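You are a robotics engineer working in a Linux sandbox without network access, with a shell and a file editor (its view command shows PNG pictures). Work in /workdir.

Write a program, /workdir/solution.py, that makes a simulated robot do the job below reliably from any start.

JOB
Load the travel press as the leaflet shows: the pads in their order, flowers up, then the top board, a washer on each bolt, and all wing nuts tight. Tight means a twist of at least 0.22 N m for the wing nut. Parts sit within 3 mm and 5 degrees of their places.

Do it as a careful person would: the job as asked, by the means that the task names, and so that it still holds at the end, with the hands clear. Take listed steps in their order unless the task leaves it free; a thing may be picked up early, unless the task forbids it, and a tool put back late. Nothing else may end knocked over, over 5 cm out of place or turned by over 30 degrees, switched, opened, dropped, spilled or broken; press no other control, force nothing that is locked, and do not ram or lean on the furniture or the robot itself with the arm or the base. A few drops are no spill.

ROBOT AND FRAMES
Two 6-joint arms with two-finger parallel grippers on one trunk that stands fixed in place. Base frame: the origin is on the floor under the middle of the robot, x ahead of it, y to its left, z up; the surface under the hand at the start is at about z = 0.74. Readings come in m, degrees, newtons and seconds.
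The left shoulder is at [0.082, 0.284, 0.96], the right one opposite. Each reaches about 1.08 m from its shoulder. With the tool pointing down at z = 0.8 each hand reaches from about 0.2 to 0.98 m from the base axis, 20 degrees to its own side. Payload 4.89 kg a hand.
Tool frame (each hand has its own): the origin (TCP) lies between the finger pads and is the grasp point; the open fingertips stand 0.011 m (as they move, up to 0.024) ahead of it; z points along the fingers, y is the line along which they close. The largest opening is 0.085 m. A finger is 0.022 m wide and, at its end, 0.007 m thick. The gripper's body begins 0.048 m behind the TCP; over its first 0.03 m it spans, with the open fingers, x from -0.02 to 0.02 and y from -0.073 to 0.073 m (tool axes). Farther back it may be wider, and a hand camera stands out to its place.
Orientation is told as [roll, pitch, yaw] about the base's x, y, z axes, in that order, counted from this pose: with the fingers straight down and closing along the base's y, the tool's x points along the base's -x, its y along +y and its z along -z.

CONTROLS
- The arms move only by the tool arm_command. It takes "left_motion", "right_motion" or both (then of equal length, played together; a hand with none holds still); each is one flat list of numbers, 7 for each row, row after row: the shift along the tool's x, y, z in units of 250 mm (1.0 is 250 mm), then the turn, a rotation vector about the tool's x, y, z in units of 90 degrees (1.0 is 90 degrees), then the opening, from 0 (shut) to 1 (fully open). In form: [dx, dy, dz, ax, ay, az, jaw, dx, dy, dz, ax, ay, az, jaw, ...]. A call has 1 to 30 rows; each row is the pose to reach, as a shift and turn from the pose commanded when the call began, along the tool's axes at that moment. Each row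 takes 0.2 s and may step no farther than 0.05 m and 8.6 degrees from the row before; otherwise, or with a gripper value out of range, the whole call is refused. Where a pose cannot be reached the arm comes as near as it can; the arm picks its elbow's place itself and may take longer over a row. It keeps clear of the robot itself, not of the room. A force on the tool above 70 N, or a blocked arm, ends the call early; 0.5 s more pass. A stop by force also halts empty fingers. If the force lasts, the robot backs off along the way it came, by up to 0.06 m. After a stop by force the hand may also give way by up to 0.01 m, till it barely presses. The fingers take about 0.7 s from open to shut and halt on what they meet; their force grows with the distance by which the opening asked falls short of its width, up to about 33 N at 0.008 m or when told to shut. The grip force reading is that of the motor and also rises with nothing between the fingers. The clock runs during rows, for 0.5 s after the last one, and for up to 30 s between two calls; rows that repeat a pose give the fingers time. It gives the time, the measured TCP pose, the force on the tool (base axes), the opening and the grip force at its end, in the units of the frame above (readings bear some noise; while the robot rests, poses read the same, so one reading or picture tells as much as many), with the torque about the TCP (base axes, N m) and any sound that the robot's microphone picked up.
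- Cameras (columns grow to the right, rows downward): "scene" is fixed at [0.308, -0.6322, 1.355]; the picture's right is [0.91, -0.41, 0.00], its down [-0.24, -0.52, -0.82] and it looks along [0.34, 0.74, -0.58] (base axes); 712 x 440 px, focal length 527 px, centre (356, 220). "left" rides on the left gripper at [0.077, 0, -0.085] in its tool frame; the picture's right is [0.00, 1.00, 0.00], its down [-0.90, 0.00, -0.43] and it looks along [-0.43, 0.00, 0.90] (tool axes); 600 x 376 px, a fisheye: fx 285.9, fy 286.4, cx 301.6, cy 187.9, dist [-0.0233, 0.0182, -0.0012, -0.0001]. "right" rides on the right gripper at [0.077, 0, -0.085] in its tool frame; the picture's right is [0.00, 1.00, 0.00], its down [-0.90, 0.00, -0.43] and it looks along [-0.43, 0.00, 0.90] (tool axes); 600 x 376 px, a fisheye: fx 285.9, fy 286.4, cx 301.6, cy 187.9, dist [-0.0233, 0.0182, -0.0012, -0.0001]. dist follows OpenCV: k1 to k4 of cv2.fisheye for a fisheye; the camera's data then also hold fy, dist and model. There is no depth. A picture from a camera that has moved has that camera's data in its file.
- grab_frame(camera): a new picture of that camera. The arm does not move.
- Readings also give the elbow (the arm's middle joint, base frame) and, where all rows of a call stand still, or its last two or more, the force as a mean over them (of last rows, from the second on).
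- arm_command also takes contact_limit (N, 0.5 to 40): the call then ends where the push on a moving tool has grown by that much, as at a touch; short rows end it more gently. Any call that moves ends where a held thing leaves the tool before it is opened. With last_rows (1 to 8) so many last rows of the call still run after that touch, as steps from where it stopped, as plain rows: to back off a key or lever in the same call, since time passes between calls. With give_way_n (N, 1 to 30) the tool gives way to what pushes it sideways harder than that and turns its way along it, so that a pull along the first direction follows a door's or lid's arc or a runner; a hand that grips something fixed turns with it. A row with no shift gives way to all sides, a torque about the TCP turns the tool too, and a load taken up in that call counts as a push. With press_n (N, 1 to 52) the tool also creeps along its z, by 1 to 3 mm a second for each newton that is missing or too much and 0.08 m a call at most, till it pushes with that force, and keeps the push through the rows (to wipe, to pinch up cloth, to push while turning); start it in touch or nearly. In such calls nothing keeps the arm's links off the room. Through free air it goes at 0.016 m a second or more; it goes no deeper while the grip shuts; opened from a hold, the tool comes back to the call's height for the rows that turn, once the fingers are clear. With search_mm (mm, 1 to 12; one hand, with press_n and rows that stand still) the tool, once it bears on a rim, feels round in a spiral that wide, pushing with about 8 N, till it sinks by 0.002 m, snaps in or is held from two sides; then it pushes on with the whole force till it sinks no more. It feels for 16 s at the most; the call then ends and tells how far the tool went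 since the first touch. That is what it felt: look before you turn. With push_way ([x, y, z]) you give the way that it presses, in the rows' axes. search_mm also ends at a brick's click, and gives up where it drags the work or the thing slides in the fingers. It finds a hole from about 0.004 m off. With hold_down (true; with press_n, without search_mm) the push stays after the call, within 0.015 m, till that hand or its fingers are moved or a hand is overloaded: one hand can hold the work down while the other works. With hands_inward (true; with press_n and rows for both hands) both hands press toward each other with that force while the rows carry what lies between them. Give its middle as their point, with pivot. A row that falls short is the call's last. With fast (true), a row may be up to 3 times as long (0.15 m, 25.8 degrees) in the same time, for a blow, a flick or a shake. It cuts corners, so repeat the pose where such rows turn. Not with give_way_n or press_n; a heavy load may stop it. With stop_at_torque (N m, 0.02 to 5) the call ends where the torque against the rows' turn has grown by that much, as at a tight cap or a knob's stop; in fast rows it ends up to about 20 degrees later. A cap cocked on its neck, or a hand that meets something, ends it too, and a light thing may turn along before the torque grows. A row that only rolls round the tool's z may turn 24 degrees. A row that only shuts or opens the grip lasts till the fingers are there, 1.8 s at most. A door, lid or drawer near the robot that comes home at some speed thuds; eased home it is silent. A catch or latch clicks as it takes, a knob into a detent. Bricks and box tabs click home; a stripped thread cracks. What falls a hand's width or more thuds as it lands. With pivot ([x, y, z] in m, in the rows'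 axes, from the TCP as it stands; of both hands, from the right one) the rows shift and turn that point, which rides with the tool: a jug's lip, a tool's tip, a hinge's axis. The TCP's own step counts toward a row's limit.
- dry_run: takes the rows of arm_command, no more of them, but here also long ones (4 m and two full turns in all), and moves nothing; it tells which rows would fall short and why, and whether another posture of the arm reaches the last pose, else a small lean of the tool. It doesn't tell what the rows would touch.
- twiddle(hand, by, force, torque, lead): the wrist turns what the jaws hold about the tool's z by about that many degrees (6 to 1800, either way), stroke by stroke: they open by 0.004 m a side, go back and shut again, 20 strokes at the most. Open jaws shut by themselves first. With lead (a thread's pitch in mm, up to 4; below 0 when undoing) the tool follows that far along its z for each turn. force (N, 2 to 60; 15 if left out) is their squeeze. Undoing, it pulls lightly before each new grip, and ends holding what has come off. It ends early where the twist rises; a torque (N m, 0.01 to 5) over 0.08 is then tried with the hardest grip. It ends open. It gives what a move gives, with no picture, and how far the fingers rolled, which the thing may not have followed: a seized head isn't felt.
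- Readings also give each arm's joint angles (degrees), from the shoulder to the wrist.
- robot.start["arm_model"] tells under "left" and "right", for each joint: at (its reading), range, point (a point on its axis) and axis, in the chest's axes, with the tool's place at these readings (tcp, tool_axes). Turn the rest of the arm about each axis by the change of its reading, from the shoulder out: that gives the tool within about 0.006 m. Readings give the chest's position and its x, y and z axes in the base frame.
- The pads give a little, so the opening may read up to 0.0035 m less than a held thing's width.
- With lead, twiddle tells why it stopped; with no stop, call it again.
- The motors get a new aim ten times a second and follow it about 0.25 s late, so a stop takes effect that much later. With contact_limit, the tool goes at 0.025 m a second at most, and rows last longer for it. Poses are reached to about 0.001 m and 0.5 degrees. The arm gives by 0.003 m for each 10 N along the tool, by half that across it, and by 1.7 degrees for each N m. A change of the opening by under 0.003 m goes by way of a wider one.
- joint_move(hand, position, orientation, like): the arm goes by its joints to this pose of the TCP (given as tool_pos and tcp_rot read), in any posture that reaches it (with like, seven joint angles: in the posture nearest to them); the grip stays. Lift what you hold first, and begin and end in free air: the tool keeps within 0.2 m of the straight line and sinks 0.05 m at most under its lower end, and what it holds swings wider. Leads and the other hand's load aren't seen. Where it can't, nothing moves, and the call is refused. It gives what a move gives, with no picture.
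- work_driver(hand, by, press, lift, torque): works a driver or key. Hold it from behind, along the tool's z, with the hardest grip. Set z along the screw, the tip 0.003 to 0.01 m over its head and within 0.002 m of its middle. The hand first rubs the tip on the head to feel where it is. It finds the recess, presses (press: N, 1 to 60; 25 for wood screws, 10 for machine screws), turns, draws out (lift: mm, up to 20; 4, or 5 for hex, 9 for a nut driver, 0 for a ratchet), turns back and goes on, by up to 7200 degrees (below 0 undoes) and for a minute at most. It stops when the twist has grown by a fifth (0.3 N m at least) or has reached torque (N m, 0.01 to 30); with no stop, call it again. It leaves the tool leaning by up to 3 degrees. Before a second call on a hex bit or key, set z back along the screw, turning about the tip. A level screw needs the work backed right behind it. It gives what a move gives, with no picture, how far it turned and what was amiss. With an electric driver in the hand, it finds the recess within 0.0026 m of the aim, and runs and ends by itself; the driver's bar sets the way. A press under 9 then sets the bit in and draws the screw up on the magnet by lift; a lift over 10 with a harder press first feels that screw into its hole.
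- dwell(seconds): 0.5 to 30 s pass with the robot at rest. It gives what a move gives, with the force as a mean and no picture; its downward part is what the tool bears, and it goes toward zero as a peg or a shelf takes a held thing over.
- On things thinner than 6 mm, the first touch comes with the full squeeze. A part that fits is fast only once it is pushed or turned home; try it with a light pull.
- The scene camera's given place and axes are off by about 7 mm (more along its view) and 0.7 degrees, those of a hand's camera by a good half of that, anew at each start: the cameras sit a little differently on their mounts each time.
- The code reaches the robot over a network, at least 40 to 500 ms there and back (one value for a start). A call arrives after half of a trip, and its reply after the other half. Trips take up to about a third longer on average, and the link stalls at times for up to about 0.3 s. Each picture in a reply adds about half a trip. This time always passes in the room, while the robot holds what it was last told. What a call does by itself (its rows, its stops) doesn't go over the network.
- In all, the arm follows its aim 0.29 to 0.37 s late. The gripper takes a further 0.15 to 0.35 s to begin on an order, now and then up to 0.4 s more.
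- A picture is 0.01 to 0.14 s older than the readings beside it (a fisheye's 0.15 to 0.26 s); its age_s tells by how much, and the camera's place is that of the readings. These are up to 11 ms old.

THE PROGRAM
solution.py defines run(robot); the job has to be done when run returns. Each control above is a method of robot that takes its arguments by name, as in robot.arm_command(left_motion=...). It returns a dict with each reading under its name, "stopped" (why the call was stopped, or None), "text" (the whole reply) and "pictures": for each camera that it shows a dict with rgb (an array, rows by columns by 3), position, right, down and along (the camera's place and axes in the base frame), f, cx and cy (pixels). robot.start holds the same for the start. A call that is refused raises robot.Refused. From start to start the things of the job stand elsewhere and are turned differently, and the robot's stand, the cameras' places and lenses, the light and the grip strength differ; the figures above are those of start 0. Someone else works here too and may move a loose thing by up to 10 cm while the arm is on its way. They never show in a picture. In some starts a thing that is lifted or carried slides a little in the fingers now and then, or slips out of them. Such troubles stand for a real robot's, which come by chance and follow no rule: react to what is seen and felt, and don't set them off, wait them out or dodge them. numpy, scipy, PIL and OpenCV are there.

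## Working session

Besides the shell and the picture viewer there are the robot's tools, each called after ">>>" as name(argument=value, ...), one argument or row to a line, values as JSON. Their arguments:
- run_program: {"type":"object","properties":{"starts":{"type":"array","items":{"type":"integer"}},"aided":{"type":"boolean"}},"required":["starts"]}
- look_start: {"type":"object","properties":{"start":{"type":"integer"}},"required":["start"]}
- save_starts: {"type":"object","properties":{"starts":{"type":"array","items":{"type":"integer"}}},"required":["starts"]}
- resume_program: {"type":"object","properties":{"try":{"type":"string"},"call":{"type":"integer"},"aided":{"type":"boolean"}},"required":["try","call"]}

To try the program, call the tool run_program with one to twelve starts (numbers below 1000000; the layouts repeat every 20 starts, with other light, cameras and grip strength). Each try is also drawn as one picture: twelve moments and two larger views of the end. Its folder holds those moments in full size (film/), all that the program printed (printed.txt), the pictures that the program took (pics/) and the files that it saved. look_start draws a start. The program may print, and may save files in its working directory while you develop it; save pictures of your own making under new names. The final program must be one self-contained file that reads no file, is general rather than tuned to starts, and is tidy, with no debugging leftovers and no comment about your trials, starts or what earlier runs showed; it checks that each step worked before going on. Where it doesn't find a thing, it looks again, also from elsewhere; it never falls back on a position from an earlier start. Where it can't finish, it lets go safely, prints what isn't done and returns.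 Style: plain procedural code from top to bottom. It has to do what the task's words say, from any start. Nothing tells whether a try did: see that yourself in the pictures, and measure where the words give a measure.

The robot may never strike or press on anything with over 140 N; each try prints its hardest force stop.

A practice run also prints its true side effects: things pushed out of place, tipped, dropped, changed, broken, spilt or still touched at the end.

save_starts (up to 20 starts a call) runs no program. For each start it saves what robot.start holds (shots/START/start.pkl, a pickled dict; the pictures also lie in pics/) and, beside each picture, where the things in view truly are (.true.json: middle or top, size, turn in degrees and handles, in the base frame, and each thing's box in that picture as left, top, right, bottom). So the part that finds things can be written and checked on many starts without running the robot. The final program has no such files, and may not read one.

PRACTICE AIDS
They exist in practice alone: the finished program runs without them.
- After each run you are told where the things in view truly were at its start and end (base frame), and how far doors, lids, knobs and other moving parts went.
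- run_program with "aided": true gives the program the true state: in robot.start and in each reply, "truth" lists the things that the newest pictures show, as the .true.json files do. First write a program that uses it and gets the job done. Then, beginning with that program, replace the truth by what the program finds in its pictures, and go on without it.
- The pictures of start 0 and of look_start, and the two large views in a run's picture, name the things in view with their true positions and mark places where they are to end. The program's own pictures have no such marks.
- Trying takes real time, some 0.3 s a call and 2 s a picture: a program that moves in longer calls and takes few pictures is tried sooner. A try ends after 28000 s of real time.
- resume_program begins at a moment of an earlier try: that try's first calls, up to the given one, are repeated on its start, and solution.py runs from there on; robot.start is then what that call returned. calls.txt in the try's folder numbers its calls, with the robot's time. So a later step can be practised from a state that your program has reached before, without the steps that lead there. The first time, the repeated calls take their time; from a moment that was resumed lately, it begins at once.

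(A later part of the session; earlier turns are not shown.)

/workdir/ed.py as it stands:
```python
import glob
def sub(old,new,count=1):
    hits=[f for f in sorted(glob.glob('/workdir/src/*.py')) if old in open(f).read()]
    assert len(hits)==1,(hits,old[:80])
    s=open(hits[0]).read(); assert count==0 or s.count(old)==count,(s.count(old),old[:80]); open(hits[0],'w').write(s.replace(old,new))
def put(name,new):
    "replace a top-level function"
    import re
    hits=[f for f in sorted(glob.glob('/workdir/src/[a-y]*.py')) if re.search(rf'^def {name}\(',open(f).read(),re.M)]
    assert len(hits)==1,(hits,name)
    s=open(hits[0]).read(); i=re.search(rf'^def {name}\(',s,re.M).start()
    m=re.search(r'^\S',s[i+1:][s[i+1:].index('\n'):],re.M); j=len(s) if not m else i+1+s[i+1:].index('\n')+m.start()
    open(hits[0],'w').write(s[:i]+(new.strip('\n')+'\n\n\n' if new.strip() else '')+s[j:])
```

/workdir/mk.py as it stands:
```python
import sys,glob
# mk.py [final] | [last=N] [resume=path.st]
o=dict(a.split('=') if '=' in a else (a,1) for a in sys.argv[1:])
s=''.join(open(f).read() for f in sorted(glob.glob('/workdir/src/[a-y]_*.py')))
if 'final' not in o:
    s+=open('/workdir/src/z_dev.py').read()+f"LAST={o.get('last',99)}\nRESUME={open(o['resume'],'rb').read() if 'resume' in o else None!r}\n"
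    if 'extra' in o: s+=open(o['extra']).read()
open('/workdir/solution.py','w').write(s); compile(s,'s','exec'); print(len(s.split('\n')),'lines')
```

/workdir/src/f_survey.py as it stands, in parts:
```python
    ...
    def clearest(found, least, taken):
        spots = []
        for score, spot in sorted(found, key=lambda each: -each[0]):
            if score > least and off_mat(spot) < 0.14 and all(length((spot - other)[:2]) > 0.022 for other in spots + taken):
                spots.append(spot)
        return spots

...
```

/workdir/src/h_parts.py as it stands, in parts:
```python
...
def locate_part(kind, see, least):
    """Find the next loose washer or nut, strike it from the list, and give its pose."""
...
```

```bash
cd /workdir && cat src/e_room.py src/f_survey.py src/g_pads.py
```

```text
# ---------------------------------------------------------------- room to move and to look

def bolt_top(corner):
    return outer(flat(kit["press"], BOLT_HEIGHT), [BOLT_SPAN * corner[0], BOLT_SPAN * corner[1], 0])


def blocks():
    """What stands on the mat, as (name, place, half sizes, lowest, highest)."""
    yaw, press = kit["mat"][2], kit["press"]
    rail = outer(flat(kit["mat"]), [MAT_HALF[0] - RAIL_HALF, 0, 0])
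    found = [("rail", (*rail[:2], yaw), (RAIL_HALF, MAT_HALF[1]), -1, STAND_HEIGHT),
             ("press", press, (BOARD_HALF,) * 2, -1, kit["stack"])]
    found += [("bolt", (*bolt_top(corner)[:2], press[2]), (BOLT_RADIUS,) * 2, -1, BOLT_HEIGHT) for corner in CORNERS]
    found += [(name + " stand", place, (STAND_HALF,) * 2, -1, STAND_HEIGHT) for name, place in kit["stands"].items()]
    found += [("strip", (*spot[:2], yaw), (0.017, 0.006), -1, STRIP_HEIGHT) for spot in kit["strips"]]
    found += [("washer", (*spot[:2], yaw), (WASHER_RADIUS,) * 2, -1, 0.01) for spot in kit["washers"]]
    found += [("nut", (*spot[:2], yaw), (0.015, 0.015), -1, ground(spot) + NUT_HEIGHT) for spot in kit["nuts"]]
    for name, (place, height) in kit["sheets"].items():
        found.append((name, place, (BOARD_HALF if name == "top" else PAD_HALF,) * 2, -1, height))
        if name == "top":
            found.append(("handle", place, HANDLE_HALF, height, height + HANDLE_HEIGHT))
    return found


def off_mat(points):
    """How far outside the mat points lie."""
    return (np.abs(inner(flat(kit["mat"]), points)[..., :2]) - MAT_HALF).max(axis=-1)


def ground(points):
    return np.where(off_mat(points) < 0.002, 0, -MAT_THICK)


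def floors(point, reach=0.02):
    """The heights of the surfaces on which a small part near a point may lie."""
    point = flat([*point[:2], 0])[0]
    tops = [high for name, place, half, _, high in blocks() if name.endswith(("press", "stand"))
            and (np.abs(inner(flat(place), point)[:2]) - half).max() < reach]
    return tops + [0.0] * bool(off_mat(point) < reach) + [-MAT_THICK] * bool(off_mat(point) > -reach)


def gaps_to_things(points, but=()):
    """How far points are from the things on the mat and from the leaflet that leans back behind it."""
    local = inner(flat(kit["mat"]), points)
    gaps = MAT_HALF[0] + 0.065 + 0.45 * local[..., 2] - local[..., 0]
    for name, place, half, low, high in blocks():
        if name not in but:
            middle = flat(place, (low + high) / 2)
            gaps = np.minimum(gaps, (np.abs(inner(middle, points)) - [*half, (high - low) / 2]).max(axis=-1))
    return gaps


def free_ground(view, points):
    """Where points lie near the mat with no known thing on them or in the way of the camera."""
    rays = unit(view["pose"][0] - points)
    hidden = [gaps_to_things(points + rays * way, ("strip",)) < 0.003 for way in np.arange(0, 0.08, 0.008)]
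    return ~np.any(hidden, axis=0) & (off_mat(points) < 0.14)


def clearance(hand, pose, jaw, but=()):
    """The least gap between an arm and the things; below zero if it is out of reach or in the mat or the table."""
    if not reachable(hand, pose):
        return -1.0
    fingers, balls = outer(pose, np.concatenate(gripper_pieces(jaw))), arm_points(hand, pose)[4:12]
    points = np.concatenate([fingers, balls])
    radius = 0.06 * (np.arange(len(points)) >= len(fingers))
    if (points[:, 2] - radius < kit["level"] + ground(points)).any():
        return -1.0
    return (gaps_to_things(points, but) - radius).min()


def hands_for(point):
    """Both hands, the nearer one first."""
    return sorted(SIDE, key=lambda hand: -SIDE[hand] * inner(flat(kit["mat"]), [*point[:2], 0])[1])


def camera_poses(hand, spot, height, facing, lean, avoid):
    """Tool poses that bring a hand's camera to a height over a spot, the handiest first."""
    others = list(avoid) + [arms[OTHER[hand]]["pose"]] * busy(OTHER[hand])
    for more, turn in sorted(itertools.product((0, 20, 35), range(-160, 181, 20)), key=lambda c: 4 * c[0] + abs(c[1])):
        rot = rz(facing + turn) @ ry(max(lean, more)) @ DOWN
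        pose = flat([*spot[:2], 0], height)[0] - rot @ LENS, rot
        if clearance(hand, pose, OPEN) > 0.015 and all(hands_apart(hand, pose, other) > 0.15 for other in others):
            yield pose


def picture(hand):
    call("dwell", seconds=0.5)
    return make_view(call("grab_frame", camera=hand)["pictures"][hand], hand)


def look(hands, spot, height, facing=None, lean=0, avoid=()):
    """A picture from a height over a spot, by the first of the hands that gets there; or None."""
    for hand in hands:
        now = bearing(-arms[hand]["pose"][1][:, 0])
        for pose in itertools.islice(camera_poses(hand, spot, height, now if facing is None else facing, lean, avoid), 6):
            jaw = None if arms[hand]["load"] else OPEN
            if allowed(hand, way_to(hand, pose, jaw)):
                travel(hand, pose, jaw)
                return picture(hand)
    return None


def look_near(hands, spot, height, **options):
    """Like look, but from farther aside and higher up if need be."""
    view = look(hands, spot, height, **options)
    for back, turn in itertools.product((0.04, 0.08, 0.13, 0.2), (0, 70, -70)):
        facing = bearing(spot[:2] - shoulder(hands[0])[:2]) - SIDE[hands[0]] * turn
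        view = view or look(hands, spot[:2] - rz(facing)[:2, 0] * back, height + 0.4 * back, **dict(options, facing=facing))
    if not view:
        raise Mishap("no camera gets near enough")
    return view


def look_round(spot):
    """Three close pictures of a small part."""
    views = [look_near(hands_for(spot), spot, 0.17 + max(floors(spot)), facing=kit["mat"][2], lean=10)]
    hand, eye = views[0]["hand"], views[0]["pose"][0]
    facing = bearing(-arms[hand]["pose"][1][:, 0])
    return views + [look_near([hand], eye + rz(facing) @ [-0.06, side, 0], 0.16 + max(floors(spot)), facing=facing, lean=10)
                    for side in (0.06, -0.06)]


# ---------------------------------------------------------------- taking stock

def locate_mat():
    views = [make_view(call("grab_frame", camera="scene")["pictures"]["scene"])]
    views += [make_view(shot, name) for name, shot in rig["robot"].start["pictures"].items() if name in SIDE]
    for hand, y in (("right", -0.1), ("left", 0.3), ("right", -0.45), (None, None)):
        kit["mat"], share = find_mat(views)
        if share > 0.3:
            kit["press"] = kit["mat"].copy()
            return
        if hand:
            travel(hand, (np.array([0.5, y, kit["level"] + 0.34]), DOWN), OPEN)
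            views.append(picture(hand))
    raise Mishap("the mat is not in sight")


def overview(x, y, height=0.34, turn=0, hands=None):
    spot = outer(flat(kit["mat"]), [x, y, 0])
    return look_near(hands or hands_for(spot), spot, height, facing=kit["mat"][2] + turn, lean=15)


def best_sighting(views, name, heights):
    """The place and the height at which a pad or board shows best in any of the pictures; or None."""
    found = [(seen[1], seen[0], height) for view in views for height in heights
             for seen in [see_sheet(view, name, [*view["pose"][0][:2], kit["mat"][2]], height, 0.25)] if seen]
    return max(found, key=lambda each: each[0])[1:] if found else None


def calibrate(hand, views, sheets):
    """Find how the camera sits on the hand, such that the sheets lie in one place in all its pictures."""
    edges = {(id(view), name): sheet_edges(name, *sheets[name], view["pose"][0]) for view in views for name in sheets
             if length(sheets[name][0][:2] - view["pose"][0][:2]) < 1.1 * (view["pose"][0][2] - kit["level"])}

    def model(numbers, view):
        correct(view, numbers)
        return joined([widened(view, placed(flat(place, sheets[name][1]), edges[id(view), name]), numbers[6])
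                       for name, place in zip(sheets, numbers[7:].reshape(-1, 3)) if (id(view), name) in edges])

    guess = np.concatenate([arms[hand]["lens"], [0.001]] + [place for place, _ in sheets.values()])
    doubt = [0.005] * 3 + [0.5] * 3 + [0.003] + [0.01, 0.01, 3] * len(sheets)
    numbers, share = fit(views, [brightness(view["image"]) for view in views], model, guess, doubt, (14, 9, 5, 3, 2))
    if share < 0.6:
        raise Mishap(f"the pictures of the {hand} camera do not agree")
    arms[hand]["lens"] = numbers[:6]
    for view in views:
        correct(view, numbers)
    sheets.update({name: (place, sheets[name][1]) for name, place in zip(sheets, numbers[7:].reshape(-1, 3))})


def note_metal(views):
    """Note where loose washers and nuts seem to lie, the clearest first."""
    def clearest(found, least, taken):
        spots = []
        for score, spot in sorted(found, key=lambda each: -each[0]):
            if score > least and off_mat(spot) < 0.14 and all(length((spot - other)[:2]) > 0.022 for other in spots + taken):
                spots.append(spot)
        return spots

    def rims(view, height):
        under = flat([*view["pose"][0][:2], 0], height)[0]
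        return rings(view, under, 0.7 * (view["pose"][0][2] - under[2]), 10)

    kit.update(washers=[], nuts=[])
    low = [(score, spot) for view in views for height in (STRIP_HEIGHT + 0.001, -0.002) for score, spot in rims(view, height)
           if free_ground(view, spot)]
    high = [(score, spot) for view in views if "top" in kit["laid"] for score, spot in rims(view, PRESS_HEIGHT)
            if kit["stack"] in floors(spot, 0)]
    washers = clearest(low + high, 0.55, [bolt_top(corner) for corner in kit["washered"]])
    kit.update(washers=washers, nuts=clearest([each for view in views for each in metal_spots(view)], 0.33, washers))


def survey():
    """Find the parts and calibrate both hand cameras on them."""
    kit.update(sheets={}, stands={}, strips=[], washers=[], nuts=[], stack=BASE_THICK, laid=[], washered=[], tried=[])
    locate_mat()
    views = []
    for hand in sorted(SIDE, key=lambda hand: -abs(measured(hand)[0][1] - kit["mat"][1])):
        side = SIDE[hand]
        for x, y, height in ((-0.08, 0.36, 0.34), (0.05, 0.3, 0.32), (-0.08, 0.16, 0.33), (0.06, 0.1, 0.32), (-0.02, 0.06, 0.2)):
            views.append(overview(x, side * y, height, 0, [hand]))
        for turn in (-75, 75):
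            views.append(overview(-0.02, side * 0.08, 0.24, side * turn - kit["mat"][2], [hand]))
    heights = dict({name: [STAND_HEIGHT + PAD_THICK, PAD_THICK] for name in PAD_ORDER}, base=[BASE_THICK], top=[TOP_THICK])
    wide = [view for view in views if view["pose"][0][2] > kit["level"] + 0.3]
    sheets = {name: best_sighting(wide, name, heights[name][:1]) or best_sighting(views, name, heights[name])
              for name in heights}
    if not all(sheets.values()):
        raise Mishap("not in sight: " + ", ".join(name for name in sheets if not sheets[name]))
    for hand in SIDE:
        calibrate(hand, [view for view in views if view["hand"] == hand], sheets)
    rim = tuple(part[oblong(*MAT_HALF, 0.01)[0][:, 0] < 0.14] for part in oblong(*MAT_HALF, 0.01))
    kit["mat"], _ = fit(wide, [400 * greenness(view["image"]) for view in wide], lambda n, view: placed(flat(n), rim),
                        find_mat(wide)[0], [0.01, 0.01, 1], (10, 5, 3))
    kit["press"], kit["sheets"] = sheets.pop("base")[0], sheets
    kit["stands"] = {name: place for name, (place, height) in sheets.items() if height > STAND_HEIGHT}
    note_metal(wide)
    kit["strips"] = list(kit["washers"])


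def see_bolts(view, place):
    """The place of the bolts that stand out of the top board, told by their washers where they have one."""
    edges = []
    for corner in CORNERS:
        end = np.array([*np.multiply(corner, BOLT_SPAN), BOLT_HEIGHT])
        if corner in kit["washered"]:
            edges.append(placed((end + UP * (PRESS_HEIGHT + 0.001 - BOLT_HEIGHT), np.eye(3)), circle(WASHER_RADIUS, 60)))
        else:
            edges.append(placed((end, np.eye(3)), bolt_edges(unit(inner(flat(place), view["pose"][0]) - end))))
    numbers, share = fit([view], [view["image"]], lambda n, view: placed(flat(n, n[3]), joined(edges)),
                         [*place, 0], [0.001, 0.001, 0.6, 0.001], (3, 2, 1.5))
    return numbers[:3] if share > 0.4 else place


def see_press(view):
    """Note the place of the press, if it shows with the layer on top that it should have by now."""
    name = (["base"] + kit["laid"])[-1]
    if name in PAD_ORDER:
        seen = see_sheet(view, "base", kit["press"], BASE_THICK, 0.12, (name, kit["stack"]))
    else:
        seen = see_sheet(view, name, kit["press"], kit["stack"], 0.12)
    if seen:
        kit["press"] = see_bolts(view, seen[0]) if name == "top" else seen[0]
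    return bool(seen)


def locate_press(hands, avoid=(), height=0.25, facing=None):
    """Look at the press from right above, and give that picture."""
    facing = -SIDE[hands[0]] * 60 if facing is None else facing
    for more in (0, 0.08, 0, 0.03):
        before = kit["press"]
        view = look_near(hands, before, height + more, facing=facing, lean=14, avoid=avoid)
        if see_press(view) and length(kit["press"][:2] - before[:2]) < 0.02:
            return view
    raise Mishap("the press does not look as it should")


def locate_sheet(name):
    """Look at a loose pad or the top board from right above, after a search if it has left its place."""
    heights = [TOP_THICK] if name == "top" else [STAND_HEIGHT + PAD_THICK, PAD_THICK]
    for y in (0.2, -0.2, 0.0, 0.4, -0.4, None):
        before = kit["sheets"][name][0]
        hands = hands_for(before)
        view = look_near(hands, before, 0.25, facing=-SIDE[hands[0]] * 20, lean=15)
        found = best_sighting([view], name, heights)
        if found and length(found[0][:2] - before[:2]) < 0.03:
            if name == "top":
                found[0][2] = handle_yaw(view, *found)
            kit["sheets"][name] = found
            return found
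        if not found and y is not None:
            found = best_sighting([overview(-0.05, y, 0.36)], name, heights)
        kit["sheets"][name] = found or kit["sheets"][name]
    raise Mishap("it is not in sight")


# ---------------------------------------------------------------- the pads

def tipped(place, height, tilt, pivot):
    """The pose of a pad's underside with its near edge (toward -x) raised about a line at x = pivot."""
    return chain(flat(place, height), (np.array([pivot, 0, 0]) - ry(tilt) @ [pivot, 0, 0], ry(tilt)))


def pinch(pad, hold, lead, slack=0.0):
    """The row whose lower finger touches a pad's near edge, with the fingers steeper than the pad by lead."""
    jaw = (PAD_THICK + slack + hold["depth"] * np.sin(np.radians(lead))) / np.cos(np.radians(lead))
    along, _, up = (rz(hold["swing"]) @ ry(lead)).T
    position = [-PAD_HALF, hold["offset"], 0] + up * jaw / 2 - along * (tip(jaw) - hold["depth"])
    rot = np.array([np.cross(hold["roll"] * up, along), hold["roll"] * up, along]).T
    return (*chain(pad, (position, rot)), jaw)


def picking_way(place, height, hold):
    """Rows that reach under a pad's edge and tip it up on its stand while the fingers close on it."""
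    place = place + [0, 0, hold["side"]]
    under = pinch(flat(place, height - PAD_THICK - 0.002), hold, hold["slope"], 0.006)
    outside = under[0] - rz(place[2])[:, 0] * (hold["depth"] * np.cos(np.radians(hold["slope"])) + 0.005)
    return [(outside, *under[1:]), under] + [
        pinch(tipped(place, height - PAD_THICK, hold["tilt"] * share, STAND_HALF), hold, hold["slope"] * (1 - share), 0.005)
        for share in np.linspace(0, 1, 7)]


def laying_way(hold):
    """Rows that set a pad's far edge on the stack and let its near edge down between the bolts."""
    tilt, place = hold["tilt"] + 3, kit["press"] + [0, 0, hold["side"] + hold["turn"]]
    back = 0.012 * (1 - np.cos(np.radians(tilt))) + PAD_THICK * np.sin(np.radians(tilt)) - 0.001
    toward = rz(place[2])[:, 0]
    way = [(*pinch(tipped(place - toward * (back + more), kit["stack"] + over, tilt, PAD_HALF), hold, 0)[:2], 0.0)
           for more, over in ((0.004, BOLT_HEIGHT + 0.012 - kit["stack"]), (0.004, 0.003), (0, 0.001))]
    for share in np.linspace(0, 1, 7):
        now = tilt + (7 - tilt) * share
        way.append(pinch(tipped(place - toward * back * (1 - share), kit["stack"], now, PAD_HALF), hold, 38 * share, 0.007))
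    return way + [(way[-1][0] - toward * 0.02, *way[-1][1:])]


def choose_hold(name):
    """The plainest choice of hand, edge and slope that leaves room for taking a pad and for laying it."""
    def awkwardness(hold):
        sideways = sum(abs(wrap(place[2] + hold["side"] + turn + SIDE[hold["hand"]] * 75)) for turn in (0, hold["turn"]))
        return (50 * abs(hold["offset"]) + (hold["slope"] - 45) / 15 + (hold["tilt"] - 21) / 20 + 3 * bool(hold["turn"])
                + sideways / 70 + 0.5 * (hold["roll"] == SIDE[hold["hand"]])
                + 9 * (kit["tried"].count((name, hold["hand"], hold["side"], hold["turn"])) > 2))

    place, height = kit["sheets"][name]
    options = dict(hand=SIDE, side=(0, 90, -90), roll=(1, -1), turn=(0, 90, -90, 180), slope=(45, 52, 58), tilt=(21, 27),
                   offset=(0, 0.01, -0.01, 0.018, -0.018), depth=[0.016], swing=[0])
    choices = sorted((dict(zip(options, values)) for values in itertools.product(*options.values())), key=awkwardness)
    for room, most, ignored in ((0.005, 2.7, ()), (0.002, 3.4, ()), (0.002, 7, ()), (0.0005, 99, ("nut",))):
        for hold in (hold for hold in choices if awkwardness(hold) < most):
            hand, picking, laying = hold["hand"], picking_way(place, height, hold), laying_way(hold)
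            rows = [picking[0], picking[5], picking[-1], laying[0], laying[2], laying[-1]]
            but = (name, name + " stand", *ignored)
            if (all(reachable(hand, row) for row in rows)
                    and all(clearance(hand, row[:2], row[2], but) > room for row in rows[:3])
                    and all(clearance(hand, row[:2], row[2], (*but, "press")) > room for row in rows[3:])
                    and allowed(hand, way_to(hand, rows[0][:2])[:-3:3] + rows)):
                return hold
    raise Mishap("no hand finds room to take it")


def measure_hold(view, hold):
    """Find in a picture by the other hand how the pad sits in the fingers."""
    def face(numbers):
        seat = dict(hold, offset=numbers[0], depth=numbers[1], swing=numbers[2])
        tool = pinch((np.zeros(3), np.eye(3)), seat, 0)[:2]
        sagged = (np.array([-0.05, 0, 0]) + ry(numbers[3]) @ [0.05, 0, PAD_THICK], ry(numbers[3]))
        return chain(measured(hold["hand"]), relative(tool, sagged))

    guess, best = np.array([hold["offset"], hold["depth"], hold["swing"], 0]), (None, 0)
    for deeper, swing in itertools.product((0, -0.007, 0.007), (0, -8, 8, -16, 16)):
        if best[1] < 0.85:
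            best = max(best, fit([view], [view["image"]], lambda n, view: placed(face(n), PAD_EDGE), guess + [0, deeper, swing, 0],
                                 [0.004, 0.004, 4, 1.5], (10, 6, 3, 2)), key=lambda each: each[1])
    log("hold share", best[1])
    if best[1] > 0.6:
        hold.update(zip(("offset", "depth", "swing"), best[0]))
    return best[1] > 0.6


def take_pad(name):
    """Pinch a pad's edge and lift it off its stand. Gives the hold."""
    place, height = locate_sheet(name)
    hold = choose_hold(name)
    kit["tried"].append((name, hold["hand"], hold["side"], hold["turn"]))
    hand, way = hold["hand"], picking_way(place, height, hold)
    make_room(hand, way)
    travel(hand, raised(way[0], 0.025), way[0][2])
    if sink(hand, 0.025, 0.005, 4):
        raise Mishap("the fingers met something beside it")
    move(hand, *way[1], step=0.006)
    play(hand, rows_along(hand, way[2:]))
    try:
        grasp(hand, PAD_THICK)
    except Mishap:
        play(hand, rows_along(hand, way[::-1], 0.006))
        raise
    arms[hand]["way back"] = way[::-1]
    shift(hand, UP * 0.03, step=0.012)
    return hold


def lay_pad(name):
    hold = take_pad(name)
    hand, watcher = hold["hand"], OTHER[hold["hand"]]
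    over = laying_way(hold)[0]
    waits = ((over[0] - rz(turn) @ unit(over[1][:, 2] * [1, 1, 0]) * 0.13, over[1]) for turn in (0, 45, -45, 90, -90))
    travel(hand, next((pose for pose in waits if reachable(hand, pose) and allowed(hand, way_to(hand, pose))), over[:2]), height=0.14)
    locate_press([watcher], [row[:2] for row in laying_way(hold)[::5]])
    for _ in range(4):
        move(hand, *laying_way(hold)[0], step=0.02)
        if measure_hold(picture(watcher), hold) and gap_between(laying_way(hold)[0], arms[hand]["pose"]) < 0.008:
            break
    else:
        raise Mishap("it does not show well in the fingers")
    way = laying_way(hold)
    move(hand, *way[0], step=0.003)
    if move(hand, *way[1], step=0.005, contact_limit=3) and measured(hand)[0][2] > way[1][0][2] + 0.006:
        raise Mishap("it met a bolt")
    move(hand, *way[2], step=0.002)
    arms[hand]["load"] = None
    play(hand, rows_along(hand, way[3:-1]))
    move(hand, *way[-1], step=0.004)
    shift(hand, 3 * (way[-1][0] - way[-2][0]) + UP * 0.08)
    confirm_layer(name, PAD_THICK, watcher)


def confirm_layer(name, thickness, hand):
    """See that a pad or the top board lies flat and square on the press."""
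    kit.update(laid=kit["laid"] + [name], stack=kit["stack"] + thickness)
    try:
        view = locate_press([hand])
        if name in PAD_ORDER:
            place, share = fit([view], [view["image"]], lambda n, view: placed(flat(n, kit["stack"]), PAD_EDGE),
                               kit["press"], [0.003, 0.003, 4])
            off = place - kit["press"]
            log("pad off", name, off, share)
    except Mishap:
        kit.update(laid=kit["laid"][:-1], stack=kit["stack"] - thickness)
        raise
    del kit["sheets"][name]
```

```bash
cd /workdir && cat src/h_parts.py
```

```text
# ---------------------------------------------------------------- the top board and the washers

def upright(point, yaw):
    return np.array(point, float), rz(yaw) @ DOWN


def strain(hand, pose):
    """How far a pose turns the last joint from its middle."""
    return abs(lean_and_yaw(hand, pose)[3] - posture(hand, pose)[2])


def first_allowed(choices):
    """The first (hand, pose, later pose) that the robot itself finds in reach."""
    for hand, pose, later in itertools.islice(choices, 25):
        if allowed(hand, way_to(hand, pose)) and allowed(hand, way_to(hand, later)):
            return hand, pose, later
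    raise Mishap("no hand finds room to take it")


def come_down(hand, pose, jaw, to_floor=False):
    """Bring the open fingers down round a part, to a pose or on from there till they touch."""
    travel(hand, raised(pose, 0.024), jaw, 0.12)
    centre(hand, pose[0])
    touched = sink(hand, 0.024 - 0.004 * to_floor, 0.004, 4)
    if to_floor and not touched:
        centre(hand, pose[0])
        touched = sink(hand, 0.008, 0.0012)
    if touched and measured(hand)[0][2] > pose[0][2] + 0.003:
        raise Mishap("the fingers met something on the way down")
    if not to_floor:
        centre(hand, pose[0], (1, 1, not touched))


def pick_up(hand, pose, jaw, width, to_floor=False):
    """Take a part at a tool pose and lift it clear. Gives the pose at which the fingers shut."""
    come_down(hand, pose, jaw, to_floor)
    grasp(hand, width)
    shut = measured(hand)
    arms[hand]["way back"] = [shut, (None, None, jaw)]
    shift(hand, UP * 0.03, step=0.01)
    return shut


def hover(hand, pose):
    """Bring a part to a pose just over the bolts."""
    travel(hand, raised(pose, 0.016), height=0.115)
    centre(hand, pose[0])
    if sink(hand, 0.016, 0.004):
        raise Mishap("it met something over the press")


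def seat(hand, aim, depth, enough, spacing):
    """Lower the held part over a bolt, feeling round for it; at the aim the part would just touch the bolt."""
    centre(hand, aim)
    trim = (arms[hand]["pose"][0] - aim) * [1, 1, 0]
    for number in range(12):
        goal = aim + rz(137.5 * number)[:, 0] * spacing * np.sqrt(max(0, number - 1))
        if number:
            hop(hand, goal + trim)
        sink(hand, arms[hand]["pose"][0][2] - aim[2] + depth, 0.0012)
        if measured(hand)[0][2] < aim[2] - enough:
            arms[hand]["way back"] = []
            return
        trim += 0.4 * (goal - measured(hand)[0]) * [1, 1, 0]
    raise Mishap("it does not go over the bolt")


def hop(hand, point):
    """Rise a little and move over a point."""
    above = [0, 0, max(point[2], measured(hand)[0][2]) + 0.0025]
    play(hand, rows_along(hand, [(spot * [1, 1, 0] + above, None, None) for spot in (arms[hand]["pose"][0], point)], 0.003))


def measure_top(hand, within):
    """The pose of the top board in the fingers, told by its holes in the hand's own camera."""
    view, tool = picture(hand), measured(hand)
    holes = joined([placed((np.array([*corner, 0]) * BOLT_SPAN, np.eye(3)), circle(0.005, 24)) for corner in CORNERS])
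    best = None, 0
    for aside, tilt in itertools.product((0, 0.005, -0.005), (0, 6, -6, 12, -12)):
        if best[1] < 0.8:
            guess = chain(tool, (within[0] + [aside, 0, 0], ry(tilt) @ within[1]))
            best = max(best, fit_shape([view], lambda toward: holes, guess, [0.001, 0.003, 0.003, 4, 0.3, 0.5], (10, 5, 3, 2)),
                       key=lambda each: each[1])
    log("top in hand", brief(relative(chain(tool, within), best[0])), best[1])
    if best[1] < 0.55:
        raise Mishap("its holes do not show")
    return relative(tool, best[0])


def lay_top():
    place, height = locate_sheet("top")
    reach = 0.003 + tip(0)

    def choices():
        for turn, hand, side in itertools.product((0, 180, 90, -90), hands_for(place), (90, -90)):
            pose = upright(flat(place, height + reach)[0], place[2] - SIDE[hand] * side)
            later = upright(flat(kit["press"], PRESS_HEIGHT + reach)[0], kit["press"][2] + turn - SIDE[hand] * side)
            if clearance(hand, pose, 0.04, ("top", "handle")) > 0 and reachable(hand, later):
                yield hand, pose, later

    def aim():
        return chain(flat(kit["press"] + [0, 0, turn], BOLT_HEIGHT + TOP_THICK), inverse(within))

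    hand, pose, later = first_allowed(choices())
    within = relative(pick_up(hand, pose, 0.04, 2 * HANDLE_HALF[0]), flat(place, height))
    turn = round(wrap(bearing(chain(later, within)[1][:, 0]) - kit["press"][2]) / 90) * 90
    shift(hand, UP * 0.05, step=0.02)
    locate_press([OTHER[hand]])
    travel(hand, raised(aim(), 0.021), height=0.115)
    within = measure_top(hand, within)
    move(hand, *raised(aim(), 0.021), step=0.004, turn=3)
    sink(hand, 0.016, 0.004)
    seat(hand, aim()[0], 0.008, 0.005, 0.0006)
    sink(hand, 0.022, 0.003, 6)
    if measured(hand)[0][2] > aim()[0][2] - (BOLT_HEIGHT - kit["stack"]) + 0.004:
        play(hand, [(*arms[hand]["pose"], 0.0)] * 10, press_n=8)
    release(hand, 0.02)
    shift(hand, UP * 0.04)
    confirm_layer("top", TOP_THICK, hand)


def locate_bolts(hand):
    return locate_press([hand, OTHER[hand]], height=0.22, facing=kit["press"][2])


def feel_bolt(hand, corner, yaw, shape, within, thickness):
    """The TCP's position at which a held washer or nut is right over a bolt and just touches it.

    The part may have slid in the fingers. A touch of its rim on the bolt tells its height, and the camera the rest.
    """
    rot = upright(within, yaw)[1]
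    aim = bolt_top(corner) + UP * thickness / 2 - rot @ within
    hover(hand, (aim + rot[:, 1] * 0.0065 + UP * 0.005, rot))
    if not sink(hand, 0.012, 0.0012):
        raise Mishap("the bolt is not where it was seen")
    view, tool = picture(hand), measured(hand)
    expected = outer(tool, within + [0, 0, tool[0][2] - aim[2]])
    score, pose = match_shape([view], shape, [tool[1] @ ry(tilt) @ DOWN for tilt in (0, 6, -6)], expected, 0.006, 0.0003)[0]
    slid = inner((expected, tool[1]), pose[0])
    log("in hand", round(score, 2), slid, round(tool[0][2] - aim[2], 4), round(tilt_of(pose[1])), within)
    aim = np.array([*aim[:2], tool[0][2]]) - rot[:, 0] * slid[0] * (abs(slid[0]) > 0.0008 and abs(slid[1]) < 0.001)
    hop(hand, aim)
    return aim


def search_metal():
    """Look at the press, over the mat and round it for washers and nuts."""
    views = [locate_bolts("left")]
    note_metal(views + [overview(x, y, 0.31) for x, y in ((0.06, 0.28), (-0.1, 0.3), (-0.1, 0.05), (0.08, 0.05), (0.08, -0.2),
                                                         (-0.12, -0.2), (-0.1, -0.42), (0.08, -0.42))])


def locate_part(kind, see, least):
    """Find the next loose washer or nut, strike it from the list, and give its pose."""
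    for search in (False, True):
        if search:
            search_metal()
        others = [spot for other in ("washers", "nuts") if other != kind and search for spot in kit[other]]
        for about in kit[kind] + others:
            score, pose = see(look_round(about), about)
            for each in ("washers", "nuts") if score > least else (kind,):
                kit[each] = [spot for spot in kit[each] if spot is not about]
            if score > least:
                return pose
    raise Mishap(f"no more {kind} are in sight")


def grip_at(point, yaw, lean, low, width):
    """The tool pose whose fingers shut round a point, with their lowest corner at a height."""
    rot = rz(yaw) @ ry(lean) @ DOWN
    sine, cosine = abs(np.sin(np.radians(lean))), np.cos(np.radians(lean))
    inset = np.clip((point[2] - low) / (sine + cosine), 0.004, 0.011)
    along = (point[2] - low - inset * sine) / cosine
    return point - rot @ [(inset - 0.011) * np.sign(lean), 0, tip(width) - along], rot


def floor_under(pose):
    """The z of the surface on which a small part lies."""
    return kit["level"] + max([floor for floor in floors(pose[0], 0.003) if kit["level"] + floor < pose[0][2] + 0.002], default=-MAT_THICK)


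def free_spots(hand):
    """Points on the mat with much room round them."""
    spots = [outer(flat(kit["mat"]), [x, SIDE[hand] * y, 0]) for y in np.arange(0.12, 0.38, 0.02)
             for x in np.arange(-0.12, 0.1, 0.02)]
    return sorted(spots, key=lambda spot: 0.05 * length(spot[:2]) - min(0.06, gaps_to_things(spot + UP * 0.004)))


def put_aside(kind, part, choices, jaw, to_floor):
    """Take a part in the first allowed way and set it down at that way's later pose."""
    hand, pose, later = first_allowed(choices)
    log("aside", hand, brief(pose), brief(later))
    within = relative(pick_up(hand, pose, jaw(pose), None, to_floor), part)
    travel(hand, raised(later, 0.02))
    sink(hand, 0.022, 0.002)
    kit[kind].insert(0, outer(measured(hand), within[0]))
    release(hand, 0.016)
    shift(hand, UP * 0.04, step=0.01)


def lay_washer(corner):
    jaw = 2 * WASHER_RADIUS + 0.012

    def choices():
        yaws = np.add(bearing(washer[1][:, 2]), (0, 180)) if leaning else np.add(kit["mat"][2], (0, 180, 15, -15, 30, -30, 60, -60, 90))
        for room, hand, yaw, aside in itertools.product((0.001, -0.004), hands_for(washer[0]), yaws, (0, 0.007, -0.007)):
            position, rot = grip_at(washer[0], yaw, 0, floor + 0.0005 if fallen else washer[0][2] - 0.004, 2 * WASHER_RADIUS)
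            pose = position + rot[:, 0] * aside * fallen, rot
            if clearance(hand, pose, jaw, ("press",) if fallen else ("strip",)) > room:
                if leaning:
                    yield hand, pose, (pose[0] + free_spots(hand)[0] - [*washer[0][:2], floor], rot)
                else:
                    yield hand, pose, upright(bolt_top(corner) + UP * 0.02, kit["press"][2])

    for _ in range(3):
        washer = locate_part("washers", see_washer, 0.5)
        floor, leaning = floor_under(washer), tilt_of(washer[1]) > 12
        fallen = leaning or washer[0][2] < floor + 0.005
        if not leaning:
            break
        put_aside("washers", washer, choices(), lambda pose: jaw, True)
    else:
        raise Mishap("the washer does not lie flat")
    hand, pose, _ = first_allowed(choices())
    within = inner(pick_up(hand, pose, jaw, 2 * WASHER_RADIUS, fallen), washer[0]) * [1, 0, 1]
    seat(hand, feel_bolt(hand, corner, kit["press"][2], washer_edges, within, WASHER_THICK), 0.008, 0.004, 0.0005)
    release(hand)
    view = locate_bolts(hand)
    score = rings(view, bolt_top(corner) + UP * (PRESS_HEIGHT + 0.001 - BOLT_HEIGHT), 0.002)[0][0]
    log("washer on", score)
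    if score < 0.42:
        raise Mishap("the washer is not on its bolt")
    kit["washered"].append(corner)
    see_press(view)


# ---------------------------------------------------------------- the wing nuts

def stand_nut(nut):
    """Move a nut that lies, leans or is hard to get at to a free spot, and set it upright if there is room to."""
    lying, floor, wings = tilt_of(nut[1]) > 50, floor_under(nut), bearing(nut[1][:, 1])
    low = floor + (0.0005 if lying else 0.003)
    tips = outer(nut, [0, 0, 0.005]) - UP * abs(nut[1][2, 1]) * NUT_SPAN / 2

    def righting():
        for hand, lean, flip in itertools.product(hands_for(nut[0]), (0, 15, -15, 25, -25, 40, -40), (90, -90)):
            pose = grip_at(tips, wings + flip, lean, low, NUT_SPAN)
            within = relative(pose, nut)
            needed = np.degrees(np.arctan2(within[1][0, 2], -within[1][2, 2]))
            if abs(needed) > 84 or clearance(hand, pose, NUT_SPAN + 0.01, ("press",) * (floor > kit["level"] + 0.03)) < 0.001:
                continue
            rots = [rz(yaw) @ ry(np.clip(needed, -65, 65)) @ DOWN for yaw in (0, 45, -45, 90, -90, 135, -135)]
            laters = ((spot + UP * NUT_HEIGHT / 2 - rot @ within[0], rot) for spot in free_spots(hand)[:4] for rot in rots)
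            laters = (later for later in laters if clearance(hand, raised(later, 0.007), NUT_SPAN + 0.016) > 0.005)
            yield from ((hand, pose, later) for later in itertools.islice(laters, 2))

    def shifting():
        for room, hand, lean, lowest, turn, aside in itertools.product(
                (0.001, -0.005), hands_for(nut[0]), (0, -25, 25), (low, max(low, kit["level"] + 0.001)), (0, 180, 90, -90), (0, 0.005, -0.005)):
            position, rot = grip_at(tips if turn % 180 else nut[0], wings + turn, lean, lowest, NUT_HEIGHT)
            pose = position + rot[:, 0] * aside * (not lean), rot
            if clearance(hand, pose, jaw(pose)) > room:
                yield hand, pose, (pose[0] + free_spots(hand)[0] - [*nut[0][:2], floor], rot)

    def jaw(pose):
        return 0.01 + (NUT_SPAN if abs(pose[1][:, 1] @ nut[1][:, 1]) > 0.7 else NUT_HEIGHT)

    put_aside("nuts", nut, itertools.chain(itertools.islice(righting(), 10), shifting()), jaw, lying)


def rolling(row, angle, pace=23):
    """Rows that roll the tool about its own axis, clockwise from above."""
    count = int(np.ceil(abs(angle) / pace))
    return [(row[0], row[1] @ rz(angle * (step + 1) / count), row[2]) for step in range(count)]


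def turn_nut(hand, angle, pace, **options):
    return play(hand, rolling((*arms[hand]["pose"], 0.0), angle, pace), **options)


def take_anew(hand, width):
    """Let a nut go, roll back by half a turn and shut the fingers on it again."""
    arms[hand]["load"] = None
    rows = [(*arms[hand]["pose"], NUT_SPAN + 0.011)]
    rows += rolling(rows[0], -179.9)
    play(hand, rows + [rows[-1], (*rows[-1][:2], 0.0)])
    arms[hand]["load"] = width
    if not holds(hand):
        release(hand)
        raise Mishap("the fingers lost the nut's wings")


def take_nut():
    """Lift the next nut by its wing tips, after standing it up if need be. Gives the hand and the nut's place in it."""
    for _ in range(5):
        nut = locate_part("nuts", see_nut, 0.34)
        floor = floor_under(nut)
        grips = [grip_at(nut[0], bearing(nut[1][:, 1]) + flip, 0, floor + low, NUT_SPAN) for low in (0.006, 0.0105) for flip in (90, -90)]
        for hand in hands_for(nut[0]) * (tilt_of(nut[1]) < 8):
            for pose in sorted(grips, key=lambda pose: pose[0][2] + 1e-5 * strain(hand, pose)):
                if clearance(hand, pose, NUT_SPAN + 0.01) > 0 and allowed(hand, way_to(hand, pose)):
                    shut = pick_up(hand, pose, NUT_SPAN + 0.01, NUT_SPAN)
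                    return hand, inner(shut, [*nut[0][:2], floor + NUT_HEIGHT / 2]) * [1, 0, 1]
        stand_nut(nut)
    raise Mishap("the nut does not stand up")


def start_nut(corner):
    hand, within = take_nut()
    yaw = posture(hand, upright(bolt_top(corner), 0))[2] + 140
    seat(hand, feel_bolt(hand, corner, yaw, nut_edges, within, NUT_HEIGHT), 0.004, 0.0011, 0.0008)
    for _ in range(2):
        lower = (*raised(arms[hand]["pose"], -PITCH / 2), 0.0)
        play(hand, [lower] + rolling(lower, 130, 15))
    for _ in range(8):
        take_anew(hand, NUT_SPAN)
        lower = (*raised(arms[hand]["pose"], -PITCH / 2), 0.0)
        play(hand, [lower] + rolling(lower, 179.9))
    release(hand)
    shift(hand, UP * 0.025, step=0.012)
    see_nut_on_bolt(hand, corner)
    locate_bolts(hand)


def see_nut_on_bolt(hand, corner):
    about = bolt_top(corner) + UP * 0.002
    for facing in (40, 0, 80):
        view = look_near([hand], about, BOLT_HEIGHT + 0.16, facing=-SIDE[hand] * facing)
        score, pose = match_shape([view], nut_edges, [rz(yaw) for yaw in range(0, 180, 3)], about, 0.02, 0.0005)[0]
        log("nut on", score, pose[0] - about)
        if score > 0.36:
            return fit_shape([view], nut_edges, pose, [0.002, 0.002, 1e-6, 1, 1, 4])[0]
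    raise Mishap("the nut is not on its bolt")


def hold_press(hand):
    """Press on the top board's edge on a hand's own side, so that the press cannot turn with the far nuts."""
    side = SIDE[hand]
    working = [upright(bolt_top((x, -side)) + UP * 0.02, yaw) for x in (1, -1) for yaw in (-90, 0, 90)]

    def choices():
        spot = outer(flat(kit["press"], kit["stack"]), [0, 0.055 * side, 0])
        for lean, swing, roll in ((lean, swing, roll) for swing in (0, 15, -15, 30, -30, 45, -45) for lean in (44, 52, 60) for roll in (90, -90)):
            rot = rz(kit["press"][2] - 90 * side + swing) @ ry(-lean) @ rz(roll * side) @ DOWN
            pose = spot + UP * 0.005 - rot[:, 2] * tip(0), rot
            if clearance(hand, pose, 0, ("press",)) > 0.004 and all(hands_apart(hand, pose, other) > 0.125 for other in working):
                yield hand, pose, pose

    _, pose, _ = first_allowed(choices())
    travel(hand, raised(pose, 0.008), 0.0)
    if not sink(hand, 0.018, 0.003, 4):
        raise Mishap("the press is not where it was seen")
    arms[hand]["pressing"] = True
    play(hand, [(*arms[hand]["pose"], 0.0)] * 5, press_n=14, hold_down=True, push_way=(-arms[hand]["pose"][1][2]).tolist())


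def feels_tight(hand):
    """Turn a nut on in small steps while it resists, and tell whether it bore the twist that counts as tight."""
    for _ in range(25):
        turn_nut(hand, 1.8, 2)
        twist = rig[hand + "_ft_torque"][2]
        if not 0.1 < twist < TIGHT:
            return twist >= TIGHT
    raise Mishap("the press turns with the nut")


def tighten_nut(corner):
    hand = "left" if corner[1] > 0 else "right"
    if not busy(OTHER[hand]):
        let_go(hand)
        locate_press([hand, OTHER[hand]])
        hold_press(OTHER[hand])
    nut = see_nut_on_bolt(hand, corner)
    spot = flat([*nut[0][:2], 0], PRESS_HEIGHT + 0.004 + tip(0))[0]
    heading = posture(hand, upright(spot, 0))[2]
    come_down(hand, upright(spot, heading + 60 + wrap(bearing(nut[1][:, 1]) - heading - 60, 180)), 0.032)
    grasp(hand, 2 * BOSS_RADIUS)
    for _ in range(40):
        stroke = lean_and_yaw(hand, arms[hand]["pose"])[3] - heading + 70
        if stroke < 5:
            take_anew(hand, 2 * BOSS_RADIUS)
        elif turn_nut(hand, stroke, 12, stop_at_torque=0.18) and feels_tight(hand):
            release(hand, 0.02)
            shift(hand, UP * 0.03, step=0.015)
            return
    raise Mishap("it does not get tight")
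```

```bash
cd /workdir && cat src/y_run.py src/z_dev.py
```

```text
# ---------------------------------------------------------------- the job

def let_go(hand):
    """Put back what a hand holds, or else set it down, and draw the hand up."""
    way, arms[hand]["way back"], arms[hand]["pressing"] = arms[hand]["way back"], [], False
    if arms[hand]["load"] and way:
        travel(hand, raised(way[0], 0.02))
        sink(hand, 0.02, 0.003)
        arms[hand]["load"] = None
        play(hand, rows_along(hand, way[1:], 0.006))
    elif arms[hand]["load"]:
        sink(hand, arms[hand]["pose"][0][2] - kit["level"], 0.005)
        release(hand)
    shift(hand, UP * max(0.0, kit["level"] + 0.135 - arms[hand]["pose"][0][2]), step=0.02)


def withdraw(hand):
    let_go(hand)
    travel(hand, rest_pose(hand), OPEN)


def attempt(step, *arguments, tries=6):
    """Do a step, and after a mishap do it anew. Gives the last mishap if it never worked."""
    for _ in range(tries):
        try:
            step(*arguments)
            return None
        except Mishap as mishap:
            reason = str(mishap)
            print(step.__name__, *arguments, "-", reason)
        for hand in [*SIDE, *SIDE]:
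            try:
                let_go(hand)
            except Mishap as mishap:
                print("letting go -", mishap)
        if step in (lay_washer, start_nut):
            kit.update(washers=[], nuts=[])
    return reason


def run(robot):
    rig.update(robot.start, robot=robot)
    kit["level"] = TABLE_ABOUT + MAT_THICK
    for hand in SIDE:
        arms[hand] = {"pose": measured(hand), "jaw": OPEN, "doubt": np.zeros(3), "lens": np.zeros(6),
                      "load": None, "way back": [], "pressing": False}
    steps = [("the survey", survey)] + [(f"the {name} pad", lay_pad, name) for name in PAD_ORDER]
    steps += [("the top board", lay_top)]
    for part, step in (("washer", lay_washer), ("nut", start_nut), ("tightening nut", tighten_nut)):
        steps += [(f"{part} {number + 1}", step, corner) for number, corner in enumerate(CORNERS)]
    for number, (_, *step) in enumerate(steps):
        reason = attempt(*step)
        if reason:
            print(f"Not done ({reason}):", ", ".join(each[0] for each in steps[number:]))
            break
    for hand in SIDE:
        attempt(withdraw, hand)


# ---- dev
import pickle, sys, time, traceback, copy
np.set_printoptions(precision=4, suppress=True, linewidth=220)
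LOG = open('log.txt', 'w'); DEV = dict(n=0, calls=0, seen=set())
def log(*a):
    LOG.write(' '.join(str(x) for x in a) + '\n'); LOG.flush()
def where():
    f = sys._getframe(2); out = []
    while f and f.f_code.co_name not in ('run', 'attempt'):
        if f.f_code.co_name not in ('play', 'move', 'shift', 'w', 'call'): out.append(f.f_code.co_name)
        f = f.f_back
    return '/'.join(out[::-1])
_call = call
def call(control, **a):
    r = _call(control, **a); DEV['calls'] += 1
    ch = []
    for t in r.get('truth') or []:
        if 'yaw' not in t: continue
        key = (t['name'], tuple(t['centre']), t['yaw'], t['tilt'])
        if key not in DEV['seen']:
            DEV['seen'].add(key); ch.append(f"{t['name'][:5] if 'press' not in t['name'] else t['name'][13:17]}{[round(x*1000) for x in t['centre']]}{t['yaw']:.0f},{t['tilt']}".replace(' ', ''))
    w = where(); ch = '| ' + ' '.join(ch) if ch else ''
    if control == 'grab_frame':
        DEV['n'] += 1; c = a['camera']
        name = f"s{DEV['n']:03d}_{c}_{[x for x in w.split('/') if x not in ('picture','look','look_near','overview','<listcomp>','<genexpr>')][-1]}.pkl"
        pickle.dump(dict(pic=r['pictures'][c], cam=c, r={k: v for k, v in rig.items() if k not in ('pictures', 'robot', 'truth')}, truth=r.get('truth'), kit=kit, arms=arms), open(name, 'wb'))
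        log(DEV['calls'], 'PIC', name, ch)
    elif control == 'dry_run':
        if 'short' in r['text']: log(DEV['calls'], 'DRY', w, r['text'][:230].replace('\n', ' '))
    elif control != 'dwell' or ch or 'picture' not in w:
        h = DEV['h'] = 'left' if 'left_motion' in a else 'right' if 'right_motion' in a else DEV.get('h', 'right')
        ex = [l[:110] for l in r['text'].split('\n') if not l.startswith(('time_s', 'left_', 'right_', 'chest', 'left joints allow', 'right joints allow'))]
        ex = ['TOUCH' if 'force on the tool changed by as much' in l else l for l in ex]
        log(DEV['calls'], r['time_s'], w, h[0], *[str(x).replace(' ', '') for x in ([round(x * 1000, 1) for x in r[h + '_tool_pos']], r[h + '_tcp_rot'], r[h + '_force'])], 'T', r[h + '_ft_torque'][2], 'o', round(r[h + '_opening'] * 1000, 1), r[h + '_gripper_force'], ('>> ' + ' ; '.join(ex)) if ex else '', ch)
    return r
def brief(x):
    if isinstance(x, dict): return 'view' if 'rgb' in x else {k: brief(v) for k, v in x.items()}
    if isinstance(x, (list, tuple)): return [brief(v) for v in x]
    if isinstance(x, np.ndarray): return Rotation.from_matrix(x).as_euler('xyz', degrees=True).round(1).tolist() if x.shape == (3, 3) else x.round(4).tolist()
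    return round(float(x), 4) if isinstance(x, (float, np.floating)) else x
def spy(name, after=None):
    if name not in globals(): return
    f = globals()[name]
    def w(*a, **k):
        t = time.process_time(); r = f(*a, **k)
        log('   =', name, brief(r), brief(after(*a)) if after else '', f'{time.process_time()-t:.1f}s'); return r
    w.__name__ = name; globals()[name] = w
for _n in 'choose_hold see_nut see_washer locate_sheet feel_bolt'.split(): spy(_n)
spy('calibrate', lambda h, v, s: arms[h]['lens']); spy('measure_hold', lambda v, h: [h['offset'], h['depth'], h['swing']])
spy('see_press', lambda v: kit['press']); spy('note_metal', lambda v: [kit['washers'], kit['nuts']])
_attempt = attempt
def attempt(step, *a, **k):
    DEV['step'] = DEV.get('step', 0) + 1
    if RESUME:
        st = pickle.loads(RESUME)
        if DEV['step'] < st['step']: return None
        if DEV['step'] == st['step']: kit.update(st['kit']); arms.update(st['arms'])
    if DEV['step'] > LAST: return None
    call('dwell', seconds=0.5)
    log('STEP', DEV['step'], step.__name__, a[:1], 'call', DEV['calls'])
    pickle.dump(dict(step=DEV['step'], kit=kit, arms=arms), open(f"step{DEV['step']:02d}.st", 'wb'))
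    return _attempt(step, *a, **k)
_print = print
def print(*a): _print(*a); log('PRINT', *a)
```

```bash
cd /workdir && cat > e5.py <<'E'
from ed import *
sub('locate_part("nuts", see_nut, 0.34)','locate_part("nuts", see_nut, 0.38)')
sub('clearest(low + high, 0.55,','clearest(low + high, 0.63,')
E
python e5.py && python mk.py
```

```text
1691 lines
```

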